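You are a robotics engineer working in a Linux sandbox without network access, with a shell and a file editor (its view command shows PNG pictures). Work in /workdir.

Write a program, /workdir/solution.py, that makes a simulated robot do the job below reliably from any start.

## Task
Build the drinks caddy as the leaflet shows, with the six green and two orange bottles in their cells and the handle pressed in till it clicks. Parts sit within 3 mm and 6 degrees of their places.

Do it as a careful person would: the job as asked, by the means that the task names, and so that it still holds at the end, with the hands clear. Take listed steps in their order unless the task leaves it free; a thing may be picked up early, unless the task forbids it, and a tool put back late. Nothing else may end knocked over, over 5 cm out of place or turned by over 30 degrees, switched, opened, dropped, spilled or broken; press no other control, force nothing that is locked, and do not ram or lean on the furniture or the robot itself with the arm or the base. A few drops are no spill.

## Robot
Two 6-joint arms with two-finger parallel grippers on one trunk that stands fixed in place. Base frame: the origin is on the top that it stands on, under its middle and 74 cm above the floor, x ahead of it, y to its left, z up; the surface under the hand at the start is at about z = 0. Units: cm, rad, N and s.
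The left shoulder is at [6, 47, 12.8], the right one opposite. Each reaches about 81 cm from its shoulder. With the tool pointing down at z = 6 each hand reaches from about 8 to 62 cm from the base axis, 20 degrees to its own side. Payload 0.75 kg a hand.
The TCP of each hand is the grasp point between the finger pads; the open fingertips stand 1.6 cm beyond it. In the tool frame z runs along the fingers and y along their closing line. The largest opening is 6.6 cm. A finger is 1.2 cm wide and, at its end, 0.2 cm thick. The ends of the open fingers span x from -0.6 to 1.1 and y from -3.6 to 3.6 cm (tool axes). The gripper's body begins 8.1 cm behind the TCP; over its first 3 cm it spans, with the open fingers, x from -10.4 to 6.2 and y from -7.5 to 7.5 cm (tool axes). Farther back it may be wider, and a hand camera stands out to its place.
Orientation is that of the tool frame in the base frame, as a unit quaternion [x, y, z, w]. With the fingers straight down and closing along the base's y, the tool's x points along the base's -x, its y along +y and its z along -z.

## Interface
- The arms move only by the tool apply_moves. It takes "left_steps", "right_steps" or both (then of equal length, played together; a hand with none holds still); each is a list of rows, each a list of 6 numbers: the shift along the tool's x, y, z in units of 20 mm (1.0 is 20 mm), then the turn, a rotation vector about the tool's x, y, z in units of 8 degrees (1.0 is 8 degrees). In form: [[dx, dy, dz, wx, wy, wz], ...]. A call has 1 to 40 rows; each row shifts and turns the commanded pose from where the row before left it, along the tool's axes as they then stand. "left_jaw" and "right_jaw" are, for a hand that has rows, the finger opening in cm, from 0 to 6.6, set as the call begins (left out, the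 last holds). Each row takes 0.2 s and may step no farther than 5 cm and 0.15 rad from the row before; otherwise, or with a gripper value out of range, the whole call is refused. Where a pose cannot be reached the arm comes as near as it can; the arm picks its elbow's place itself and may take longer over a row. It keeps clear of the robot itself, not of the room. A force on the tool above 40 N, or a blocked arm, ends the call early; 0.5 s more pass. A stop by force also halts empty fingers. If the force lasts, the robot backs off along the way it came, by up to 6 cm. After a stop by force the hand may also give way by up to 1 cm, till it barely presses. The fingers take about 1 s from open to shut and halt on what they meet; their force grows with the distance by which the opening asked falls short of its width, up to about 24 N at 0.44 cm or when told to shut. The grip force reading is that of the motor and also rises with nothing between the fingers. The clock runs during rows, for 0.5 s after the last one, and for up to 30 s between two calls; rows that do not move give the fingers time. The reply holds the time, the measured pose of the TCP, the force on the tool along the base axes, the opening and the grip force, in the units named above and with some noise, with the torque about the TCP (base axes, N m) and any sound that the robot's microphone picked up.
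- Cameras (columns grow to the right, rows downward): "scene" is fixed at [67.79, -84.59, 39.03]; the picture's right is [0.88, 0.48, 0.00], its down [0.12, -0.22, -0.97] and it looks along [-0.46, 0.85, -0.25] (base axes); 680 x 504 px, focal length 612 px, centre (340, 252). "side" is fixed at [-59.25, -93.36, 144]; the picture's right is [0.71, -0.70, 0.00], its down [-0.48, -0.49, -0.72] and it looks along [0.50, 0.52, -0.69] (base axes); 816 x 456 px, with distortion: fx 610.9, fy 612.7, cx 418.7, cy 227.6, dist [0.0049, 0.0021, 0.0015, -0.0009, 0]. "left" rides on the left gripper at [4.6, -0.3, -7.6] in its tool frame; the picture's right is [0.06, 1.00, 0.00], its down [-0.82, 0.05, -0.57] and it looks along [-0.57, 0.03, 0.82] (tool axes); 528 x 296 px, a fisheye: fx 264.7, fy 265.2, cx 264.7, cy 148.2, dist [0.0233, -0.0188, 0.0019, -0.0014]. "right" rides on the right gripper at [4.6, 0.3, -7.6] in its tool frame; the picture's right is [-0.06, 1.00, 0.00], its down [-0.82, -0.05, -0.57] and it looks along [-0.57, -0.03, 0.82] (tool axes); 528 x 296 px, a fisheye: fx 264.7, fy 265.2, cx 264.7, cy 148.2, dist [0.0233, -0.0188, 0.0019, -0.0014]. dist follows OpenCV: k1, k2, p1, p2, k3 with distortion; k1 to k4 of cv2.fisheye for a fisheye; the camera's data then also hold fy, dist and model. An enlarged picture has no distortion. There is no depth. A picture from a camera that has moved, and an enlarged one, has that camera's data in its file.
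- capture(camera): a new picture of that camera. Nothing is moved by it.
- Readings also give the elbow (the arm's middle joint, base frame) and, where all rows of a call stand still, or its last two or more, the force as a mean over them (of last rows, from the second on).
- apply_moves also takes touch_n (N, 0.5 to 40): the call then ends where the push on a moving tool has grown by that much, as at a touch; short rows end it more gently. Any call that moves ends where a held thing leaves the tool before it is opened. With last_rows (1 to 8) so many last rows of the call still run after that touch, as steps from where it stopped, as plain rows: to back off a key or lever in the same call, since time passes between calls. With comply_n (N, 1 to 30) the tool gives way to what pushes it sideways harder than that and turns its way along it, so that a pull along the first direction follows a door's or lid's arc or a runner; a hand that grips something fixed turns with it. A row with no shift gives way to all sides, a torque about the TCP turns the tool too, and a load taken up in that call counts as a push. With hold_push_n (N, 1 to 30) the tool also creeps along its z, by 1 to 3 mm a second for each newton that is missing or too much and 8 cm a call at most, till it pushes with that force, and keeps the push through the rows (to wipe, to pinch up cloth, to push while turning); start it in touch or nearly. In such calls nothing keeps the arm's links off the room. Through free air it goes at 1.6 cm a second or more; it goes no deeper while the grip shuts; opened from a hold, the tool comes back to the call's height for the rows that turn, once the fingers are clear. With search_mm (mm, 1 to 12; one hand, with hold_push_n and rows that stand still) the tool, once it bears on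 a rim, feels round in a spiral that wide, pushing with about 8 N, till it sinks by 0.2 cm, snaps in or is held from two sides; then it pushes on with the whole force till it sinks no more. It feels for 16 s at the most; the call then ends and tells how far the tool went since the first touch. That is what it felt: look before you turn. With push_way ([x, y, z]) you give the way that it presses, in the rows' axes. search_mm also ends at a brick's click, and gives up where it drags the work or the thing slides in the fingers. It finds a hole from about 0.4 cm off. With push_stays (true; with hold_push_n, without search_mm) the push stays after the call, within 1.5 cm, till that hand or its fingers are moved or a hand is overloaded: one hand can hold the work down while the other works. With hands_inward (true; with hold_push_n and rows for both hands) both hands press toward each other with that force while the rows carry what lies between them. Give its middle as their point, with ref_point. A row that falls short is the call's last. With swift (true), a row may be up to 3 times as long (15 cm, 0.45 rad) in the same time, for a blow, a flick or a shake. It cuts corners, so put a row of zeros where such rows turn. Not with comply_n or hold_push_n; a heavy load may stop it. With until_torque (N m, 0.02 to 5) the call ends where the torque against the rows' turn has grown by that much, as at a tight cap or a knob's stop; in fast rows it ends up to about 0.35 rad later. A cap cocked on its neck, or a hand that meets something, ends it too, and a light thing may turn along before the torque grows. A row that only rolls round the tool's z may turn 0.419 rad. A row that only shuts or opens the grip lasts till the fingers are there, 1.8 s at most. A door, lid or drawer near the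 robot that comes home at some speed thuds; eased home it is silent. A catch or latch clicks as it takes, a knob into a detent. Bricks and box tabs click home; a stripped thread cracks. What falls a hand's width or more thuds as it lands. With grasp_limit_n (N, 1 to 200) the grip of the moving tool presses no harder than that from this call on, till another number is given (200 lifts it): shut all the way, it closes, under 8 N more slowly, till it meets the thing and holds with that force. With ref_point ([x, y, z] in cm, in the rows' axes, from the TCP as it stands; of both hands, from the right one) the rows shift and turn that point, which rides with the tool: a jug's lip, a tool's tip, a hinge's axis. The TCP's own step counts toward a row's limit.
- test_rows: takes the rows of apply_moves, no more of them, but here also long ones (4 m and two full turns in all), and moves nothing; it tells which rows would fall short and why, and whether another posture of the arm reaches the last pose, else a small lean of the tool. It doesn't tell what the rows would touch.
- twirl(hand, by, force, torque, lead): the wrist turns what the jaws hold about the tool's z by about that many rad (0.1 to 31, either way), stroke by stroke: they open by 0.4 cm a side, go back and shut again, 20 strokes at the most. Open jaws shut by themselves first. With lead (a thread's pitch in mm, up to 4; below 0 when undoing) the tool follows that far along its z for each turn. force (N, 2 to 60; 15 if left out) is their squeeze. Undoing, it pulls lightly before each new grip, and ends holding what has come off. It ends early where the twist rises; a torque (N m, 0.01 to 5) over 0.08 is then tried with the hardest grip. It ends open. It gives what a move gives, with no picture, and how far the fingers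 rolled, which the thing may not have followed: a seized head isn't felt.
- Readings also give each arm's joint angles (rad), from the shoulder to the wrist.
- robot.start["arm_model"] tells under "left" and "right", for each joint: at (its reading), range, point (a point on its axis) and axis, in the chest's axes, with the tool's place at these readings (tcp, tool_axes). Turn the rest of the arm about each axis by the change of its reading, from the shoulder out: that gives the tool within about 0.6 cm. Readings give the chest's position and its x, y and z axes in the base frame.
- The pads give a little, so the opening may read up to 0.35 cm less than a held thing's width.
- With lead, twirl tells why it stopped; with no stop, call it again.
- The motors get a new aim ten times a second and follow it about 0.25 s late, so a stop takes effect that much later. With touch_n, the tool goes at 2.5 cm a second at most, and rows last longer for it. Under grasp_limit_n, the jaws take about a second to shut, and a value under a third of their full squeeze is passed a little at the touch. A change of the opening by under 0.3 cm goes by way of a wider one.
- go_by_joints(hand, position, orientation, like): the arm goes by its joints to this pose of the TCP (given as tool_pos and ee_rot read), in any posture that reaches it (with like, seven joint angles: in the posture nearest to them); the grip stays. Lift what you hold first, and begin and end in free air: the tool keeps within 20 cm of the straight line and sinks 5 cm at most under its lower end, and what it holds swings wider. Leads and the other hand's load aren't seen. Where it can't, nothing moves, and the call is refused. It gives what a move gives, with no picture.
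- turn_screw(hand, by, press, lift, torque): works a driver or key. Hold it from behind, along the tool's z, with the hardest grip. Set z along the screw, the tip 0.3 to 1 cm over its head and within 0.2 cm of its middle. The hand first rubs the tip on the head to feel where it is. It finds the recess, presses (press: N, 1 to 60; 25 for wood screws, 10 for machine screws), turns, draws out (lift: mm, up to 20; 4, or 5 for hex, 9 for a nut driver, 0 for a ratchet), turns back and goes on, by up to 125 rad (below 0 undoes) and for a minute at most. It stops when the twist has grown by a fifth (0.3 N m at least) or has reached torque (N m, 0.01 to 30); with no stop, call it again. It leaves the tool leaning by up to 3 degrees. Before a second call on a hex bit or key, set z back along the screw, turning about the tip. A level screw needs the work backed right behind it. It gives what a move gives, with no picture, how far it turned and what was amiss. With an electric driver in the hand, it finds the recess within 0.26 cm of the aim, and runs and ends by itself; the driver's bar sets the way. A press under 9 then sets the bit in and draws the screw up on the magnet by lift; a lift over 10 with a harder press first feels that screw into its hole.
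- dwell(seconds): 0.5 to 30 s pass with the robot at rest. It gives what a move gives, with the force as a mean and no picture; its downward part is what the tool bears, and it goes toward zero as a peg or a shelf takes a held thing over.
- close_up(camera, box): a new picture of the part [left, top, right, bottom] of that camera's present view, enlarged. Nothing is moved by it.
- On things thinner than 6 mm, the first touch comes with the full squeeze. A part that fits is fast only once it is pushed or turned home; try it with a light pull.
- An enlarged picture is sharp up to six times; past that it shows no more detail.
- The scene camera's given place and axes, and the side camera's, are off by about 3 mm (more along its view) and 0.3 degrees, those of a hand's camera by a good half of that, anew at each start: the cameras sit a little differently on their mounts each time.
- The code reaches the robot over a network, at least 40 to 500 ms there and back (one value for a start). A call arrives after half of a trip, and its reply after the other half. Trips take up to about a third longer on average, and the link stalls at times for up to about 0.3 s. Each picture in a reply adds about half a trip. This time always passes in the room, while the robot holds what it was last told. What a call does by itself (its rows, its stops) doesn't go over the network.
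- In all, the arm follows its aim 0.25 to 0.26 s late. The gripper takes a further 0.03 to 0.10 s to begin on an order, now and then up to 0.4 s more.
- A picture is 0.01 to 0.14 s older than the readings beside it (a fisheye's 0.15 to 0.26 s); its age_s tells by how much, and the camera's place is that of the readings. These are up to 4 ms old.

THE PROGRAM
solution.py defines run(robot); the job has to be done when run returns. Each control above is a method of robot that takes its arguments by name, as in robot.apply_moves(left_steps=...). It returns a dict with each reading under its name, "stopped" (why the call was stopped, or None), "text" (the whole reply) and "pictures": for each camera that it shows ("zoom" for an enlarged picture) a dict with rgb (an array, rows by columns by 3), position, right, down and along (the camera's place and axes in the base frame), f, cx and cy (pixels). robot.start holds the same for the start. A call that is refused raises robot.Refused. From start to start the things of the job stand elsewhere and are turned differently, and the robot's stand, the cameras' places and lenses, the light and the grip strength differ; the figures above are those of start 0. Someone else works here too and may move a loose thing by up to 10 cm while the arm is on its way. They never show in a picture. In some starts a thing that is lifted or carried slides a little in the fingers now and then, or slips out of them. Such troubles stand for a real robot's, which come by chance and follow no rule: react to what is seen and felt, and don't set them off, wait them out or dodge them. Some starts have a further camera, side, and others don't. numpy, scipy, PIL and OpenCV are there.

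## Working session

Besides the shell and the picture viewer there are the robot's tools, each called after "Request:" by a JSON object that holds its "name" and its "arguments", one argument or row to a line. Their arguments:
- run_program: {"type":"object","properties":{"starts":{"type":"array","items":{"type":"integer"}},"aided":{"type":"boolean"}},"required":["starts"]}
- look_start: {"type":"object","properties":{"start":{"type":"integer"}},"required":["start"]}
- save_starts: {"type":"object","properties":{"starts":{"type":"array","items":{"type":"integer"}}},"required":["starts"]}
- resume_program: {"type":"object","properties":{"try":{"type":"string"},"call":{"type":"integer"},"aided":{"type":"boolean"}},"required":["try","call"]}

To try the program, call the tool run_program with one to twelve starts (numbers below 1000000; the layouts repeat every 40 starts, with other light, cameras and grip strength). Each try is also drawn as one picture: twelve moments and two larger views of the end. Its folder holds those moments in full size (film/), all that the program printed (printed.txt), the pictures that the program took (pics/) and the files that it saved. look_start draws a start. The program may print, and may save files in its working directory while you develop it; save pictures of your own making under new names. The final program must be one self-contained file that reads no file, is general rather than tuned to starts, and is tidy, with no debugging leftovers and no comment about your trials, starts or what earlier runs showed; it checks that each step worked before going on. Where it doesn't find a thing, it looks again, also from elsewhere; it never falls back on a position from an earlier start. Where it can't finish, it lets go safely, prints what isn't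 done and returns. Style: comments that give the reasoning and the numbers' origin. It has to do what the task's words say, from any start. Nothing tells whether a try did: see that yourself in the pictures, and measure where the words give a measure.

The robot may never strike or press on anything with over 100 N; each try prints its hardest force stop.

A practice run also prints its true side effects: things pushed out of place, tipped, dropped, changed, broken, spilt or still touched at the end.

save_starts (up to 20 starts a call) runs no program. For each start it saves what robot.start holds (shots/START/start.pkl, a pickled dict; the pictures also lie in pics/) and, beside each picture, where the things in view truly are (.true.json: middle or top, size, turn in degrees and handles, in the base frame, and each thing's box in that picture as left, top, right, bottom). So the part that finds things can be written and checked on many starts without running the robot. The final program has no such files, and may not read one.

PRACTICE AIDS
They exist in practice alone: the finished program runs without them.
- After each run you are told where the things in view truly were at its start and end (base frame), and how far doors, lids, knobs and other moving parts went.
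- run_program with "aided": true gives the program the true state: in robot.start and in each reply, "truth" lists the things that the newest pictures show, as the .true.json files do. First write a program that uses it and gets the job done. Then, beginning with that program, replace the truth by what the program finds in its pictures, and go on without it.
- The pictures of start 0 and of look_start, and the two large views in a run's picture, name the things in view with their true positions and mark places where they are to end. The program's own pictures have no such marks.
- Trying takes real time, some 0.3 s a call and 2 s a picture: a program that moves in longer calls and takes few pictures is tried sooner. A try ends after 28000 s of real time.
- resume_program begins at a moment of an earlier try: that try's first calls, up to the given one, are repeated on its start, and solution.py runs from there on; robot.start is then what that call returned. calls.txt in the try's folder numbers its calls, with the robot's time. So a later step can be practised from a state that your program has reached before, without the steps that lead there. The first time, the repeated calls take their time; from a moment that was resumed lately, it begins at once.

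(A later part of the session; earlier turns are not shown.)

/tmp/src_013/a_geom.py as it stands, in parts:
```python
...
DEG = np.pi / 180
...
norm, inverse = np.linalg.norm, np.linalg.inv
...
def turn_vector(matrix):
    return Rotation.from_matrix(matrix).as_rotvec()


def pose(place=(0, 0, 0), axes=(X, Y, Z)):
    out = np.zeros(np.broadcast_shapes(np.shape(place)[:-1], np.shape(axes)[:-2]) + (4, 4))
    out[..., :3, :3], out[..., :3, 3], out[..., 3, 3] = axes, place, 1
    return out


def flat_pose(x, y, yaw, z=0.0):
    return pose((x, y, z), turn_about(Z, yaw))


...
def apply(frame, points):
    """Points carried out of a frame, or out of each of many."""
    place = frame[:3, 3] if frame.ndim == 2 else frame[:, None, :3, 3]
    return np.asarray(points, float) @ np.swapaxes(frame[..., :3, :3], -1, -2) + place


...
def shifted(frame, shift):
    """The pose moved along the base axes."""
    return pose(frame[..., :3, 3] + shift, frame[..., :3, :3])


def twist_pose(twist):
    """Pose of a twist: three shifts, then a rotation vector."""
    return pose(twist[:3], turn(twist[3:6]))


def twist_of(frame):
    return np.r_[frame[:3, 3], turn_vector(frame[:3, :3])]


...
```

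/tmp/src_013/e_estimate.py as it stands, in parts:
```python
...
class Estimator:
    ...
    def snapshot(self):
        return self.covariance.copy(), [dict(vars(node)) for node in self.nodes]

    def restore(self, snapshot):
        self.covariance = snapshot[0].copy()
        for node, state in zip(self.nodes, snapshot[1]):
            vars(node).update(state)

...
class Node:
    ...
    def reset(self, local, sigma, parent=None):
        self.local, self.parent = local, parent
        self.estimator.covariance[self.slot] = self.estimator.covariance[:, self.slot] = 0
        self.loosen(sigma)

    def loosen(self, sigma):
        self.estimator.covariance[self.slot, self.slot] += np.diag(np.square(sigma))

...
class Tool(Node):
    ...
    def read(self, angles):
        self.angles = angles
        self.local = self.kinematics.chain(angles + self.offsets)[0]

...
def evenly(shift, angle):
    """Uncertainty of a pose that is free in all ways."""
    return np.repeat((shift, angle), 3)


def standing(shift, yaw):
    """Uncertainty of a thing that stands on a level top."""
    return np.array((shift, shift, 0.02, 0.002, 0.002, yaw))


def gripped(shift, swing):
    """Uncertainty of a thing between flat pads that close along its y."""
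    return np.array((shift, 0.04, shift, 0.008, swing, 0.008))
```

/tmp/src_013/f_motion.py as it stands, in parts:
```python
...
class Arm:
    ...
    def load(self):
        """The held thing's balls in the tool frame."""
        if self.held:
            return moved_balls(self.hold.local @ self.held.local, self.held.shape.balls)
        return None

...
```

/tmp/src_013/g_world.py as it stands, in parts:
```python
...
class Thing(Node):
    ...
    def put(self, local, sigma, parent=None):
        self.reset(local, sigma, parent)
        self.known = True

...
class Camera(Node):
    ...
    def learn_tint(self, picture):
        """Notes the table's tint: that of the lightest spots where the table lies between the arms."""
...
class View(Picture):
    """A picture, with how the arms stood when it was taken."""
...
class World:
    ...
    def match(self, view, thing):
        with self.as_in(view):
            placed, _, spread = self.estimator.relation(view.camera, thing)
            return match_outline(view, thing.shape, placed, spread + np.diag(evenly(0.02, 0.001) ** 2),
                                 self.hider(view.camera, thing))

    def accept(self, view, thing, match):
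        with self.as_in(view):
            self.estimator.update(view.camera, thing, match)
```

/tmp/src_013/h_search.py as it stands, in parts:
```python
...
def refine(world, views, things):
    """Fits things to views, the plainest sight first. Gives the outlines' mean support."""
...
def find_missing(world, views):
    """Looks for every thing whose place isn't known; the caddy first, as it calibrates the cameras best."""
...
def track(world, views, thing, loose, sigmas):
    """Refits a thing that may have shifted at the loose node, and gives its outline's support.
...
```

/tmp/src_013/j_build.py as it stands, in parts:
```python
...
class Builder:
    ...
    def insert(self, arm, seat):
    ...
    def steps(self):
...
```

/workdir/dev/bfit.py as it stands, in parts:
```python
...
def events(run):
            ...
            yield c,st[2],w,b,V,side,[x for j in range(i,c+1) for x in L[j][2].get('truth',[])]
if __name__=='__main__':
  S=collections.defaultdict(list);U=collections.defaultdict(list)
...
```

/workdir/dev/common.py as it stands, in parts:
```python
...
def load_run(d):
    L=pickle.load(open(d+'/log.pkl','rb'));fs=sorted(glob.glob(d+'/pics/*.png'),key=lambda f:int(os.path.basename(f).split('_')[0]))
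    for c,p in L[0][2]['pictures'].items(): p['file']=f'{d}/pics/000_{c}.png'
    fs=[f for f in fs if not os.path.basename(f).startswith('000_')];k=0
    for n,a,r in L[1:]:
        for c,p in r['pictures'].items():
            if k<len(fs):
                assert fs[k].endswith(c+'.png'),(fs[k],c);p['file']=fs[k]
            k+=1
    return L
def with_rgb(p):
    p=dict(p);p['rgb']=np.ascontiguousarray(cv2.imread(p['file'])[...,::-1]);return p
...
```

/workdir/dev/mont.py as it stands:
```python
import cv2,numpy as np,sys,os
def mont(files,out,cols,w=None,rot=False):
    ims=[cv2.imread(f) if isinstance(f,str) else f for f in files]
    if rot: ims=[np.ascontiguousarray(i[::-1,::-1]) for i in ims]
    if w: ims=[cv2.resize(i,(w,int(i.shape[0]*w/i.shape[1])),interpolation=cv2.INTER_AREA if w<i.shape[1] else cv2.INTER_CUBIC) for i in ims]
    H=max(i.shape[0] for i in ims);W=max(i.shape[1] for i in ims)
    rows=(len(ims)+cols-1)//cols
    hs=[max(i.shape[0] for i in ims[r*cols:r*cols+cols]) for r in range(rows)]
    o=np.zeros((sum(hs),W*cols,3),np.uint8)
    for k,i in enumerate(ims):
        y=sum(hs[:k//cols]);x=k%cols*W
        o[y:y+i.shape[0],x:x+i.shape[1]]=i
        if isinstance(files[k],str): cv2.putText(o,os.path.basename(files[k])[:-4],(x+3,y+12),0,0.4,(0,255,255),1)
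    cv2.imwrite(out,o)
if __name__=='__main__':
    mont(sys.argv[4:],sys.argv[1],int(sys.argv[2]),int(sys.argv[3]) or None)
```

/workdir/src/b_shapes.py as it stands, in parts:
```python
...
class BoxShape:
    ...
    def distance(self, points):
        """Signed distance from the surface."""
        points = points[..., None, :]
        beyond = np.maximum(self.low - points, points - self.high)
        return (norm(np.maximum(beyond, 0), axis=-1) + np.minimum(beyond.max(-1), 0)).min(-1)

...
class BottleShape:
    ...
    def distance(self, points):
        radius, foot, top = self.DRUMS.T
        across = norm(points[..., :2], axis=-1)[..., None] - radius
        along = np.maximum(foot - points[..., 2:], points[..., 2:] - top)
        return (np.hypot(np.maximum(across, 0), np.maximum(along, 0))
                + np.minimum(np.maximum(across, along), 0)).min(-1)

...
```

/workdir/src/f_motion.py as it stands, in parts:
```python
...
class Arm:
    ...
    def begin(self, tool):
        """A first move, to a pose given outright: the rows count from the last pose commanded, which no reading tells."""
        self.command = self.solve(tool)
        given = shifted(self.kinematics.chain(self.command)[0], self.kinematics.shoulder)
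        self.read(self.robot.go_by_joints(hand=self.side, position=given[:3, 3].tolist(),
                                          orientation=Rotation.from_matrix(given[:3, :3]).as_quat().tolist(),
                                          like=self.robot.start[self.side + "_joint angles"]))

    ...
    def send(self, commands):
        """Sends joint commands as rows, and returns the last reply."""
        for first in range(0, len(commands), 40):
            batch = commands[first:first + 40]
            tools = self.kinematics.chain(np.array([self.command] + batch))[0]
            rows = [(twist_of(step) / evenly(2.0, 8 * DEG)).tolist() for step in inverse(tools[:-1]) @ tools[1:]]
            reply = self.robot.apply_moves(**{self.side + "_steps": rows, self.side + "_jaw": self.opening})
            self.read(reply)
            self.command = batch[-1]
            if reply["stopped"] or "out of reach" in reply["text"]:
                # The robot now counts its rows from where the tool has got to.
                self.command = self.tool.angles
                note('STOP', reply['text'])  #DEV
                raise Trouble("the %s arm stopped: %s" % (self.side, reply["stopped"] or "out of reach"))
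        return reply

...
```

View /workdir/view/a.png

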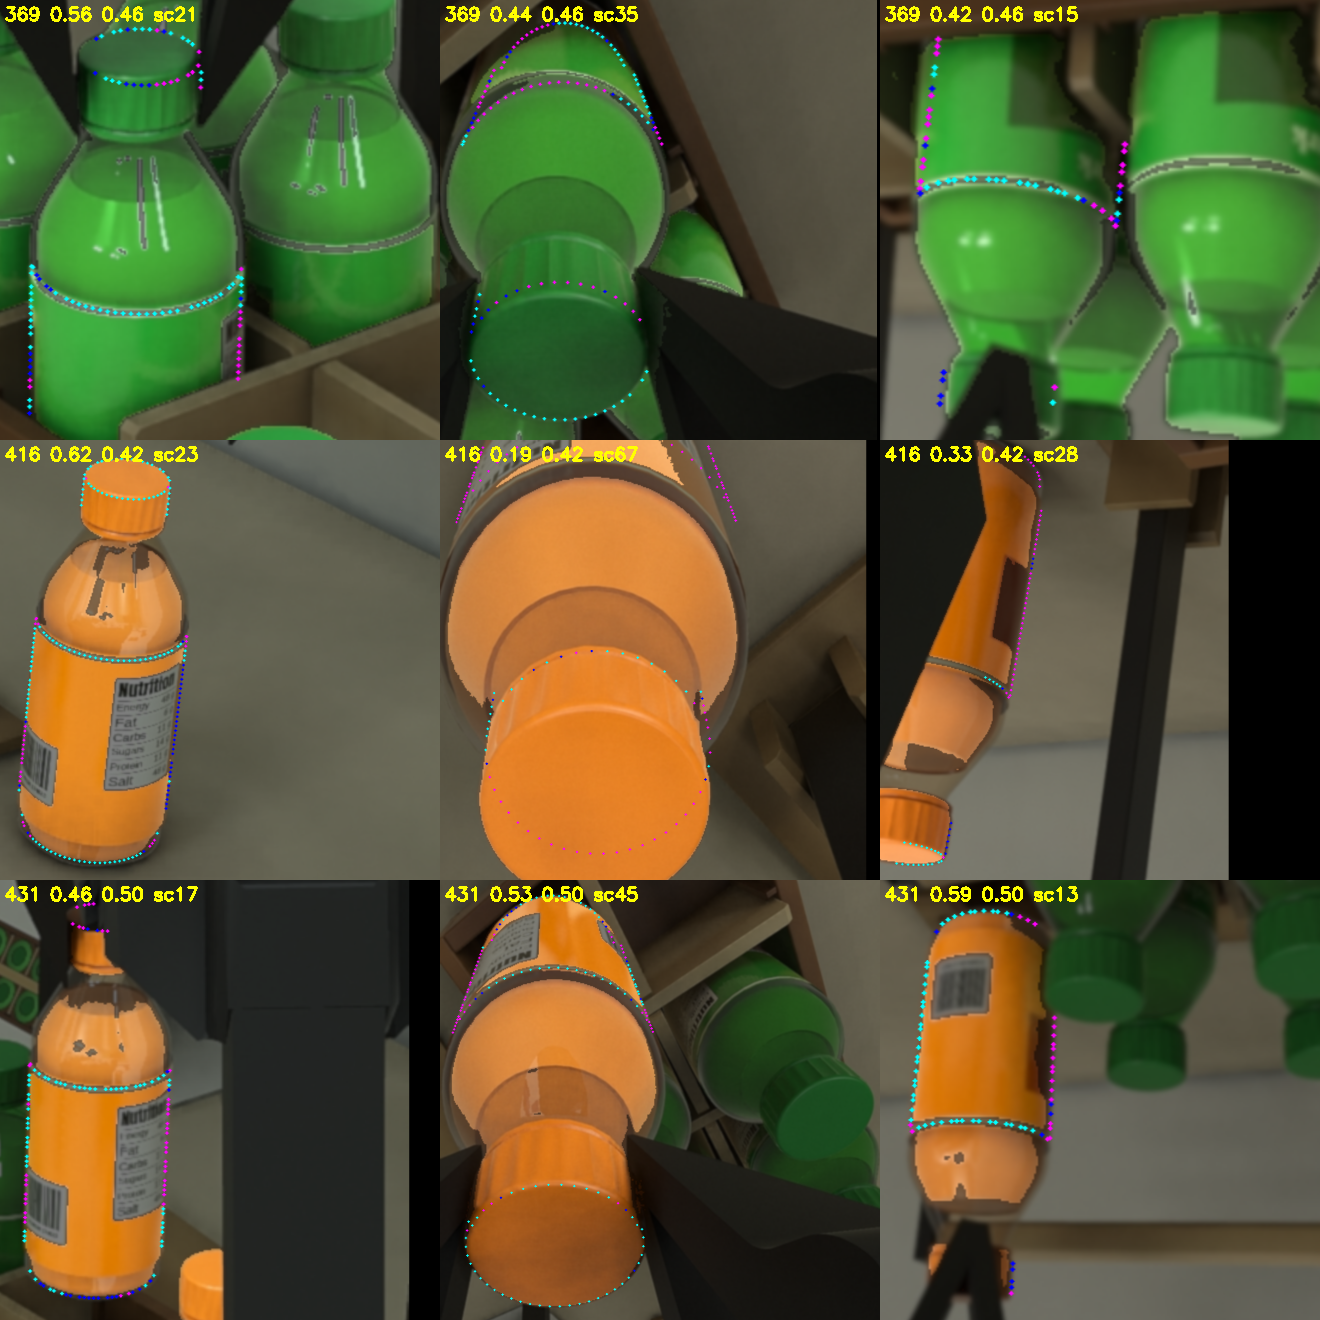

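```bash
cd /workdir && export OMP_NUM_THREADS=1 && cat > /tmp/t.py <<'EOF'
import sys;sys.path.insert(0,'dev')
from bfit import *
for run in ('runs/013_start0','runs/013_start1'):
  for c,what,w,b,V,side,T in events(run):
    if 'before' in what:
        tb=min([t for t in T if 'bottle' in t['name']],key=lambda t:norm(t['centre'][:2]-b.pose[:2,3]))
        v=[v for v in V if v.camera.name==side][0];P0=b.pose
        b.loosen((.7,.7,.7,.005,.005,.001));m=w.match(v,b);w.accept(v,b,m)
        print(c,side[0],b.name[0],'est-true',P0[:3,3]-tb['centre']+7.6*Z,'tilt',P0[:2,2]/DEG,'own: sup %.2f n %d cap shift'%(m.support,m.count),apply(b.pose,14.6*Z)-apply(P0,14.6*Z))
EOF
python3 /tmp/t.py; python3 - <<'EOF'
import pickle
K=pickle.load(open('/workdir/runs/013_start1/kept.pkl','rb'))
for k in K:
    if k[1]=='match' and k[0]==416: print(k[:4],round(k[4],2),k[5])
EOF
```

```text
(416, 'match', 'side', 'caddy') 0.74 265
(416, 'match', 'left', 'caddy') 0.69 59
(416, 'match', 'scene', 'orange bottle') 0.49 166
(416, 'match', 'right', 'orange bottle') 0.38 115
(416, 'match', 'left', 'orange bottle') 0.31 91
(416, 'match', 'side', 'orange bottle') 0.41 30
(416, 'match', 'scene', 'orange bottle') 0.5 166
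(416, 'match', 'right', 'orange bottle') 0.38 116
(416, 'match', 'left', 'orange bottle') 0.31 93
(416, 'match', 'side', 'orange bottle') 0.33 29Traceback (most recent call last):
  File "/tmp/t.py", line 7, in <module>
    v=[v for v in V if v.camera.name==side][0];P0=b.pose
      ~~~~~~~~~~~~~~~~~~~~~~~~~~~~~~~~~~~~~^^^
IndexError: list index out of range
```

```bash
cd /workdir && export OMP_NUM_THREADS=1 && sed -i 's/        v=\[v for v in V if v.camera.name==side\]\[0\];P0=b.pose/        v=([v for v in V if v.camera.name==side]+[0])[0];P0=b.pose\n        if not v: print(c,side,"no own view",[v.camera.name for v in V]);continue/' /tmp/t.py && python3 /tmp/t.py
```

```text
187 right no own view ['scene', 'left']
225 right no own view ['scene', 'left', 'side']
262 right no own view ['scene', 'left']
306 l g est-true [0.05 0.43 0.04] tilt [ 0.05 -0.05] own: sup 0.54 n 102 cap shift [0.05 0.17 0.28]
343 left no own view ['scene']
384 l g est-true [0.08 0.5  0.03] tilt [0.04 0.03] own: sup 0.59 n 90 cap shift [-0.02  0.06  0.06]
426 r o est-true [0.21 0.62 0.  ] tilt [ 0.05 -0.29] own: sup 0.60 n 83 cap shift [-0.03 -0.01  0.02]
470 right no own view ['scene', 'left', 'side']
185 right no own view ['scene']
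224 r g est-true [-0.49  0.06  0.05] tilt [-0.01  0.24] own: sup 0.66 n 75 cap shift [-0.06 -0.04  0.03]
259 right no own view ['scene', 'side']
297 r g est-true [-0.51 -0.11  0.05] tilt [ 0.06 -0.02] own: sup 0.57 n 95 cap shift [-0.15 -0.1   0.16]
336 r g est-true [-0.42 -0.19  0.02] tilt [ 0.03 -0.07] own: sup 0.54 n 138 cap shift [-0.02 -0.04  0.03]
375 left no own view ['scene', 'side']
416 r o est-true [-0.29 -0.15  0.03] tilt [-0.21 -0.17] own: sup 0.42 n 140 cap shift [-0.04 -0.08  0.72]
456 r o est-true [-0.36 -0.14  0.04] tilt [-0.35 -0.24] own: sup 0.33 n 138 cap shift [0.05 0.07 0.06]
```

```bash
cd /workdir && export OMP_NUM_THREADS=1 && cat > dev/replay.py <<'EOF'
"""replay.py RUN [k=v ...]: runs the filter again on a recorded try"""
from common import *
import common
def replay(run,a0=.0003,a1=.002,verbose=1,last=1):
    L=load_run(run);Kp=pickle.load(open(run+'/kept.pkl','rb'));ST={k[0]:k for k in Kp if k[1]=='state'}
    class R: start=dict(L[0][2],pictures={k:with_rgb(v) for k,v in L[0][2]['pictures'].items()})
    b=Builder(R);w=b.world;A={a.side:a for a in w.arms};pend=[];part=None;out=[]
    def views():
        V=[]
        for cam,p,post in pend: V.append(View(p,cam,w.arms));V[-1].postures=post
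        pend.clear();return V
    for i,(n,a,r) in enumerate(L):
        if n in('apply_moves','go_by_joints'):
            arm=A[a.get('hand') or [k for k in a if k.endswith('steps')][0][:-6]];q=arm.tool.angles;jaw=a.get(arm.side+'_jaw',6.6)
            if jaw==0 and not arm.held:
                rel=inverse(arm.tool.pose)@part.pose;G=(flat_pose(0,0,np.arange(0,6.28,part.shape.period/(15 if 'bottle' in part.name else 1)))[:,None]@part.handling.grips).reshape(-1,4,4)
                D=rel@G;g=G[np.argmin(norm(D[:,:3,3],axis=1)+10*norm(turn_vector(D[:,:3,:3]),axis=1))]
                arm.hold.reset(twist_pose(twist_of(rel@g)*(1,0,1,0,1,0)),gripped(.15,.02),arm.tool);part.put(inverse(g),evenly(0,0),arm.hold);arm.held=part;k=0
            elif jaw>0 and arm.held:
                seat=min((s for ps,ss in b.steps() for s in ss if part in ps),key=lambda s:norm(s.pose[:3,3]-part.pose[:3,3]));arm.held=None
                if norm(seat.pose[:3,3]-part.pose[:3,3])<3: part.put(seat.local,(.1,.1,.05,.015,.015,.005),w.caddy)
                else: part.put(flat_pose(*part.pose[:2,3],0),standing(.4,0))
            arm.read(r);arm.tool.loosen(np.full(6,a0+a1*np.sqrt(min(abs(q-arm.tool.angles).max(),1))))
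        elif r['pictures'] and i:
            cam=w.cameras[a['camera']];p=with_rgb(list(r['pictures'].values())[0])
            if i<=min(ST): cam.learn_tint(p)
            pend.append((cam,p,[x.tool.angles for x in w.arms]))
        if i in ST:
            what=ST[i][2];V=views()
            if what=='survey': find_missing(w,V);continue
            if what.startswith('before'):
                tip=apply(arm.tool.pose,5*Z);part=min((t for t in w.things if t.name==what[7:]),key=lambda t:t.shape.distance(apply(inverse(t.pose),tip)))
                f=lambda:part.pose[:3,:3]@apply(inverse(part.pose)@arm.tool.pose,5*Z);p0=f()
                refine(w,V,[t for t in(w.caddy,part.parent) if t]);s=track(w,V,part,part,(standing(.03,.002),standing(1.,.1)));p1=f()
                snap=w.estimator.snapshot();part.loosen((.5,.5,.5,.005,.005,.001));s2=refine(w,[v for v in V if v.camera.arm is arm],[part]);p2=f();w.estimator.restore(snap)
                out.append(('before',part.name[0],s,p1-p0,p2-p1))
                if verbose: print(i,arm.side[0],part.name[0],'%.2f'%s,p1-p0,'own %.2f'%s2,p2-p1,'sh',twist_of(shifted(arm.tool.parent.pose,-arm.kinematics.shoulder))/evenly(1,DEG),'off',arm.tool.offsets/DEG)
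            else:
                k+=1
                if k==4 and not last: continue
                f=lambda:(inverse(w.caddy.pose)@part.pose)[:3,3];p0=f()
                track(w,V,w.caddy,w.caddy,(standing(*np.array([1,1/12])*[.03,.01,.1,.2][min(k,4)-1]),));p1=f()
                s=track(w,V,part,arm.hold,(gripped(.05,.01),gripped(.8,.15)));out.append(('load%d'%k,part.name[0],s,p1-p0,f()-p1))
                if verbose>1: print('   ',i,'%.2f'%s,p1-p0,f()-p1,f(),twist_of(arm.hold.local)/evenly(1,DEG))
    for key in sorted({(o[0],o[1] in 'go') for o in out}):
        O=[o for o in out if (o[0],o[1] in 'go')==key];rms=lambda j:np.sqrt(np.mean([o[j]**2 for o in O],0))
        print(key,len(O),'sup %.2f min %.2f'%(np.mean([o[2] for o in O]),min(o[2] for o in O)),rms(3),rms(4))
if __name__=='__main__': replay(sys.argv[1],**{k:float(v) for k,v in(a.split('=') for a in sys.argv[2:])})
EOF
(python3 dev/replay.py runs/013_start0 > /tmp/r0 2>&1 & time python3 dev/replay.py runs/013_start1 > /tmp/r1 2>&1; wait); cat /tmp/r0 /tmp/r1
```

```text
37 l l 0.70 [-0.45 -0.12 -0.03] own 0.77 [0.01 0.04 0.06] sh [ 0.34  0.15 -0.24 -0.12  0.08  0.14] off [ 0.8  -0.23 -0.4  -2.67  2.43  4.53]
75 l s 0.63 [ 0.03 -0.02  0.04] own 0.80 [ 0.02 -0.07 -0.15] sh [ 0.71  0.56 -0.1  -0.08  0.11  0.12] off [ 0.79 -0.42 -0.32 -2.84  2.29  4.72]
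112 l s 0.72 [-0.02  0.16 -0.13] own 0.79 [-0.03 -0.07 -0.16] sh [ 0.71  0.61 -0.07 -0.09  0.07  0.12] off [ 0.62 -0.11 -0.44 -2.56  2.51  4.3 ]
149 l s 0.55 [ 0.15 -0.22 -0.27] own 0.77 [ 0.   -0.04  0.19] sh [ 0.69  0.57 -0.05 -0.06  0.1   0.12] off [ 0.62  0.21 -0.35 -2.75  2.05  4.73]
187 r g 0.63 [ 0.02  0.02 -0.02] own 0.00 [0. 0. 0.] sh [ 0.09  0.11 -1.1   0.13 -0.4  -0.07] off [-0.4   0.74 -1.52  2.74  1.28 -2.33]
225 r g 0.62 [-0.07  0.03 -0.02] own 0.00 [0. 0. 0.] sh [ 0.18  0.05 -1.15  0.18 -0.4  -0.07] off [-0.69  0.52 -1.66  2.78  1.18 -1.85]
262 r g 0.68 [-0.    0.02 -0.01] own 0.00 [0. 0. 0.] sh [ 0.21  0.07 -1.1   0.17 -0.41 -0.07] off [-0.54  0.31 -1.17  2.08  1.34 -2.69]
306 l g 0.54 [-0.01 -0.23 -0.14] own 0.49 [-0.06 -0.14 -0.24] sh [ 0.79  0.62  0.07 -0.09  0.12  0.12] off [ 0.78 -0.32 -0.32 -2.69  1.86  4.81]
343 l g 0.72 [-0.    0.01 -0.01] own 0.00 [0. 0. 0.] sh [ 0.72  0.61  0.08 -0.08  0.14  0.13] off [ 0.72 -0.08 -0.43 -2.73  1.96  4.58]
384 l g 0.65 [ 0.19 -0.08 -0.07] own 0.53 [-0.02 -0.03 -0.02] sh [ 0.68  0.6   0.08 -0.08  0.15  0.13] off [ 0.77  0.07 -0.38 -2.87  1.63  4.41]
426 r o 0.53 [ 0.11 -0.17 -0.27] own 0.54 [-0.03  0.02 -0.02] sh [ 0.17  0.15 -0.79  0.08 -0.41 -0.07] off [-1.01  0.78 -1.23  3.08  0.75 -3.71]
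470 r o 0.52 [ 0.    0.01 -0.01] own 0.00 [0. 0. 0.] sh [ 0.09  0.12 -0.74  0.09 -0.4  -0.06] off [-0.77  0.81 -1.56  2.8   0.94 -2.94]
513 l h 0.52 [-0.26 -0.28 -0.24] own 0.48 [ 0.05 -0.19 -0.07] sh [ 0.68  0.58  0.18 -0.04  0.25  0.13] off [ 0.85 -0.06 -0.38 -3.09  1.92  4.77]
('before', False) 5 sup 0.63 min 0.52 [0.24 0.18 0.17] [0.03 0.1  0.14]
('before', True) 8 sup 0.61 min 0.52 [0.08 0.11 0.11] [0.03 0.05 0.08]
('load1', False) 5 sup 0.62 min 0.55 [0.09 0.09 0.09] [0.11 0.38 0.23]
('load1', True) 8 sup 0.62 min 0.53 [0.08 0.12 0.15] [0.44 0.29 0.28]
('load2', False) 5 sup 0.62 min 0.54 [0.07 0.03 0.05] [0.03 0.03 0.02]
('load2', True) 8 sup 0.62 min 0.54 [0.02 0.02 0.04] [0.06 0.04 0.03]
('load3', False) 5 sup 0.59 min 0.49 [0.05 0.37 0.02] [0.11 0.08 0.06]
('load3', True) 8 sup 0.58 min 0.47 [0.06 0.13 0.05] [0.14 0.12 0.06]
('load4', False) 5 sup 0.58 min 0.53 [0.09 0.54 0.04] [0.19 0.18 0.05]
('load4', True) 8 sup 0.58 min 0.48 [0.03 0.05 0.05] [0.37 0.28 0.05]
35 l l 0.67 [ 0.18 -0.1  -0.04] own 0.73 [0.03 0.04 0.06] sh [ 0.11  0.53 -0.11 -0.3  -0.46  0.1 ] off [ 0.47  0.7   0.22 -1.72  0.67  2.07]
71 l s 0.61 [ 0.13 -0.15 -0.04] own 0.73 [ 0.01 -0.06  0.16] sh [-0.25  0.47 -0.09 -0.33 -0.44  0.12] off [ 0.43  0.34  0.26 -1.62  0.76  1.91]
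107 l s 0.60 [ 0.03 -0.09  0.03] own 0.68 [ 0.03  0.05 -0.09] sh [-0.36  0.3   0.01 -0.26 -0.41  0.12] off [ 0.69  0.62  0.06 -1.89  0.95  2.09]
149 l s 0.70 [-0.19 -0.01  0.02] own 0.77 [-0.   -0.18 -0.08] sh [-0.42  0.28  0.13 -0.24 -0.42  0.12] off [ 0.51  0.53  0.23 -1.84  0.88  2.02]
185 r g 0.51 [-0.03  0.03 -0.01] own 0.00 [0. 0. 0.] sh [-0.07  0.2  -0.07 -0.19  0.05  0.13] off [ 0.78  0.24 -0.83 -2.46  1.67 -0.68]
224 r g 0.60 [ 0.02 -0.04 -0.47] own 0.59 [ 0.02  0.01 -0.04] sh [-0.08  0.19 -0.07 -0.16  0.05  0.13] off [ 0.77  0.52 -0.48 -2.55  1.52 -0.75]
259 r g 0.69 [-0.04  0.01 -0.03] own 0.00 [0. 0. 0.] sh [-0.03  0.13 -0.11 -0.16  0.05  0.13] off [ 0.76 -0.01 -0.23 -2.4   1.6  -0.74]
297 r g 0.63 [ 0.19 -0.06 -0.29] own 0.53 [ 0.05 -0.02 -0.05] sh [-0.08  0.04 -0.1  -0.15  0.09  0.12] off [ 0.4   0.08 -0.09 -1.95  1.42 -1.25]
336 r g 0.54 [0.03 0.08 0.01] own 0.49 [ 0.07 -0.07 -0.  ] sh [-0.06 -0.   -0.12 -0.14  0.09  0.12] off [ 0.61 -0.16  0.05 -2.29  1.22 -0.81]
375 l g 0.58 [ 0.01 -0.01 -0.02] own 0.00 [0. 0. 0.] sh [-0.12  0.06  0.19 -0.27 -0.38  0.1 ] off [ 0.71  1.15  0.28 -1.77  0.77  2.  ]
416 r o 0.45 [-0.03  0.02 -0.03] own 0.39 [-0.12 -0.13 -0.71] sh [-0.02 -0.01 -0.13 -0.16  0.07  0.12] off [ 0.84 -0.72 -0.2  -2.52  1.19 -0.82]
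456 r o 0.42 [-0.1  -0.   -0.07] own 0.31 [0. 0. 0.] sh [-0.05 -0.04 -0.11 -0.15  0.05  0.12] off [ 0.84  0.19 -0.35 -2.59  1.43 -0.6 ]
498 r h 0.49 [ 0.1  -0.04  0.02] own 0.41 [0.05 0.51 0.04] sh [-0.06 -0.05 -0.11 -0.15  0.05  0.12] off [ 0.62 -0.13 -0.01 -2.37  1.37 -0.89]
('before', False) 5 sup 0.61 min 0.49 [0.14 0.09 0.03] [0.03 0.25 0.09]
('before', True) 8 sup 0.55 min 0.42 [0.08 0.04 0.2 ] [0.05 0.05 0.25]
('load1', False) 5 sup 0.67 min 0.56 [0.07 0.06 0.06] [0.05 0.06 0.12]
('load1', True) 8 sup 0.61 min 0.45 [0.09 0.03 0.21] [0.12 0.2  0.36]
('load2', False) 5 sup 0.69 min 0.54 [0.03 0.03 0.03] [0.01 0.04 0.03]
('load2', True) 8 sup 0.60 min 0.47 [0.03 0.03 0.03] [0.04 0.05 0.04]
('load3', False) 5 sup 0.70 min 0.56 [0.03 0.03 0.03] [0.05 0.03 0.02]
('load3', True) 8 sup 0.57 min 0.49 [0.06 0.05 0.06] [0.11 0.15 0.15]
('load4', False) 5 sup 0.64 min 0.54 [0.02 0.03 0.02] [0.15 0.05 0.04]
('load4', True) 8 sup 0.53 min 0.45 [0.05 0.02 0.09] [0.41 0.23 0.06]
real	0m36.774s
user	0m36.356s
sys	0m0.288s
```

```bash
cd /workdir && export OMP_NUM_THREADS=1 && cat > dev/rp.sh <<'EOF'
# rp.sh "RUNS" args
export OMP_NUM_THREADS=1; R=$1; shift
echo $R | tr ' ' '\n' | xargs -P2 -I{} sh -c "python3 dev/replay.py runs/{} $* > /tmp/rp_{} 2>&1"; for r in $R; do echo "== $r"; cat /tmp/rp_$r; done
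EOF
sh dev/rp.sh "013_start0 013_start1" a0=0.00005 a1=0.0003 | cut -c1-170
```

```text
== 013_start0
37 l l 0.55 [ 0.06 -0.01 -0.07] own 0.75 [-0.5  -0.03  0.19] sh [ 0.39  0.15 -0.5  -0.19  0.05  0.15] off [ 0.92  0.16 -1.47 -2.79  2.75  4.44]
75 l s 0.71 [ 0.21 -0.1   0.1 ] own 0.79 [-0.6   0.08 -0.14] sh [ 0.65  0.9  -0.4  -0.2   0.21  0.09] off [ 0.41 -0.03 -1.49 -2.76  2.69  4.34]
112 l s 0.47 [ 0.01 -0.   -0.02] own 0.79 [-0.46  0.08 -0.07] sh [ 0.69  1.   -0.36 -0.21  0.19  0.1 ] off [ 0.48  0.12 -1.38 -2.58  3.03  4.28]
149 l s 0.69 [-0.06 -0.1   0.  ] own 0.79 [-0.   -0.13 -0.21] sh [ 0.45  1.28 -0.28 -0.19  0.21  0.13] off [ 0.58 -0.11 -0.83 -2.77  3.12  4.34]
187 r g 0.61 [-0.01  0.09 -0.01] own 0.00 [0. 0. 0.] sh [ 0.12  1.11 -0.93  0.02 -0.56 -0.04] off [-0.38  0.49 -0.88  2.42  0.31 -2.92]
225 r g 0.61 [-0.08  0.09 -0.03] own 0.00 [0. 0. 0.] sh [ 0.08  1.08 -0.91  0.01 -0.54 -0.03] off [-0.4   0.47 -0.9   2.41  0.31 -2.58]
262 r g 0.67 [-0.1   0.14 -0.07] own 0.00 [0. 0. 0.] sh [ 0.1   1.   -0.92  0.04 -0.55 -0.02] off [-0.45  0.5  -0.9   2.37  0.34 -2.84]
306 l g 0.49 [ 0.13 -0.06  0.16] own 0.49 [-0.06 -0.24 -0.23] sh [ 0.11  1.29 -0.1  -0.21  0.06  0.16] off [ 1.07 -0.23 -0.4  -2.57  2.2   4.57]
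343 l g 0.73 [ 0.01  0.02 -0.  ] own 0.00 [0. 0. 0.] sh [ 0.06  1.33 -0.04 -0.21  0.1   0.16] off [ 0.99 -0.08 -0.34 -2.63  2.06  4.33]
384 l g 0.63 [ 0.07 -0.01  0.05] own 0.54 [-0.01 -0.11 -0.12] sh [ 0.04  1.38 -0.05 -0.2   0.11  0.16] off [ 1.03 -0.09 -0.33 -2.62  1.88  4.31]
426 r o 0.50 [ 0.06 -0.01 -0.08] own 0.54 [ 0.17  0.13 -0.23] sh [ 0.18  1.15 -0.67  0.1  -0.55 -0.01] off [-0.34  0.57 -0.58  2.49  0.3  -3.37]
470 r o 0.49 [-0.03  0.07 -0.03] own 0.00 [0. 0. 0.] sh [ 0.16  1.17 -0.68  0.1  -0.55 -0.01] off [-0.29  0.65 -0.74  2.56  0.15 -3.34]
513 l h 0.61 [0.06 0.09 0.1 ] own 0.46 [ 0.07 -0.38  0.  ] sh [ 0.02  1.51 -0.06 -0.21  0.16  0.16] off [ 1.03 -0.14 -0.28 -2.49  1.93  4.54]
('before', False) 5 sup 0.61 min 0.47 [0.1  0.07 0.07] [0.41 0.19 0.14]
('before', True) 8 sup 0.59 min 0.49 [0.07 0.07 0.07] [0.06 0.11 0.12]
('load1', False) 5 sup 0.68 min 0.59 [0.11 0.1  0.1 ] [0.16 0.33 0.12]
('load1', True) 8 sup 0.62 min 0.51 [0.05 0.03 0.08] [0.41 0.21 0.21]
('load2', False) 5 sup 0.68 min 0.61 [0.01 0.01 0.03] [0.04 0.04 0.04]
('load2', True) 8 sup 0.61 min 0.53 [0.01 0.01 0.01] [0.05 0.05 0.02]
('load3', False) 5 sup 0.67 min 0.58 [0.03 0.01 0.04] [0.12 0.05 0.06]
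('load3', True) 8 sup 0.58 min 0.50 [0.03 0.03 0.02] [0.12 0.11 0.04]
('load4', False) 5 sup 0.65 min 0.54 [0.03 0.01 0.02] [0.16 0.07 0.04]
('load4', True) 8 sup 0.58 min 0.49 [0.04 0.01 0.02] [0.42 0.27 0.03]
== 013_start1
35 l l 0.66 [ 0.26 -0.01 -0.03] own 0.72 [ 0.02 -0.14  0.07] sh [ 0.04  0.67 -0.12 -0.34 -0.47  0.14] off [ 0.85  0.71  0.04 -2.09  0.9   2.44]
71 l s 0.54 [ 0.11 -0.14 -0.11] own 0.70 [ 0.04 -0.18 -0.27] sh [-0.07  0.68 -0.23 -0.41 -0.45  0.13] off [ 0.74  0.55 -0.15 -2.07  1.01  2.37]
107 l s 0.58 [ 0.16 -0.02  0.02] own 0.67 [0.02 0.   0.01] sh [-0.2   0.41 -0.16 -0.27 -0.47  0.12] off [ 0.65  0.47  0.07 -2.02  0.95  2.16]
149 l s 0.70 [-0.17 -0.01  0.11] own 0.77 [-0.01 -0.18 -0.06] sh [-0.29  0.43  0.   -0.24 -0.46  0.12] off [ 0.58  0.49  0.13 -2.    1.02  2.2 ]
185 r g 0.51 [-0.02  0.04 -0.  ] own 0.00 [0. 0. 0.] sh [ 0.    0.34 -0.13 -0.19 -0.04  0.12] off [ 0.76  0.19 -0.43 -2.3   1.48 -0.86]
224 r g 0.59 [ 0.03 -0.02 -0.2 ] own 0.60 [ 0.11  0.   -0.12] sh [ 0.03  0.36 -0.14 -0.17 -0.04  0.12] off [ 0.66  0.29 -0.38 -2.35  1.49 -0.94]
259 r g 0.68 [-0.04  0.01 -0.02] own 0.00 [0. 0. 0.] sh [ 0.08  0.28 -0.14 -0.16 -0.04  0.11] off [ 0.7   0.16 -0.35 -2.3   1.52 -0.91]
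297 r g 0.60 [ 0.1  -0.01 -0.16] own 0.52 [ 0.11 -0.   -0.18] sh [ 0.07  0.19 -0.12 -0.16  0.02  0.1 ] off [ 0.56  0.17 -0.29 -2.23  1.45 -1.02]
336 r g 0.54 [ 0.08  0.04 -0.09] own 0.49 [ 0.09 -0.04 -0.08] sh [ 0.09  0.15 -0.13 -0.17  0.02  0.1 ] off [ 0.59  0.06 -0.15 -2.25  1.41 -0.94]
375 l g 0.58 [ 0.   -0.   -0.02] own 0.00 [0. 0. 0.] sh [ 0.18  0.17  0.17 -0.12 -0.36  0.1 ] off [ 0.52  0.75  0.26 -1.81  1.02  2.02]
416 r o 0.39 [-0.03  0.02 -0.03] own 0.39 [0. 0. 0.] sh [ 0.17  0.1  -0.13 -0.16 -0.03  0.09] off [ 0.44 -0.23 -0.26 -1.98  1.3  -1.17]
456 r o 0.35 [-0.03 -0.07 -0.04] own 0.30 [0. 0. 0.] sh [ 0.13  0.04 -0.17 -0.12 -0.08  0.1 ] off [ 0.46  0.19 -0.28 -2.18  1.3  -1.01]
498 r h 0.48 [ 0.05 -0.02  0.02] own 0.41 [0.06 0.56 0.04] sh [ 0.26  0.04 -0.15 -0.14 -0.07  0.05] off [ 0.17  0.04 -0.15 -2.18  1.52 -1.01]
('before', False) 5 sup 0.59 min 0.48 [0.16 0.06 0.07] [0.03 0.28 0.13]
('before', True) 8 sup 0.53 min 0.35 [0.05 0.04 0.1 ] [0.06 0.02 0.08]
('load1', False) 5 sup 0.67 min 0.53 [0.05 0.07 0.04] [0.09 0.06 0.08]
('load1', True) 8 sup 0.61 min 0.46 [0.07 0.04 0.03] [0.11 0.18 0.3 ]
('load2', False) 5 sup 0.69 min 0.54 [0.02 0.01 0.01] [0.02 0.04 0.02]
('load2', True) 8 sup 0.59 min 0.47 [0.04 0.03 0.05] [0.05 0.04 0.03]
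('load3', False) 5 sup 0.70 min 0.56 [0.01 0.02 0.01] [0.05 0.03 0.02]
('load3', True) 8 sup 0.56 min 0.48 [0.06 0.02 0.06] [0.12 0.08 0.14]
('load4', False) 5 sup 0.64 min 0.54 [0.01 0.01 0.01] [0.14 0.03 0.04]
('load4', True) 8 sup 0.51 min 0.45 [0.03 0.02 0.03] [0.36 0.22 0.03]
```

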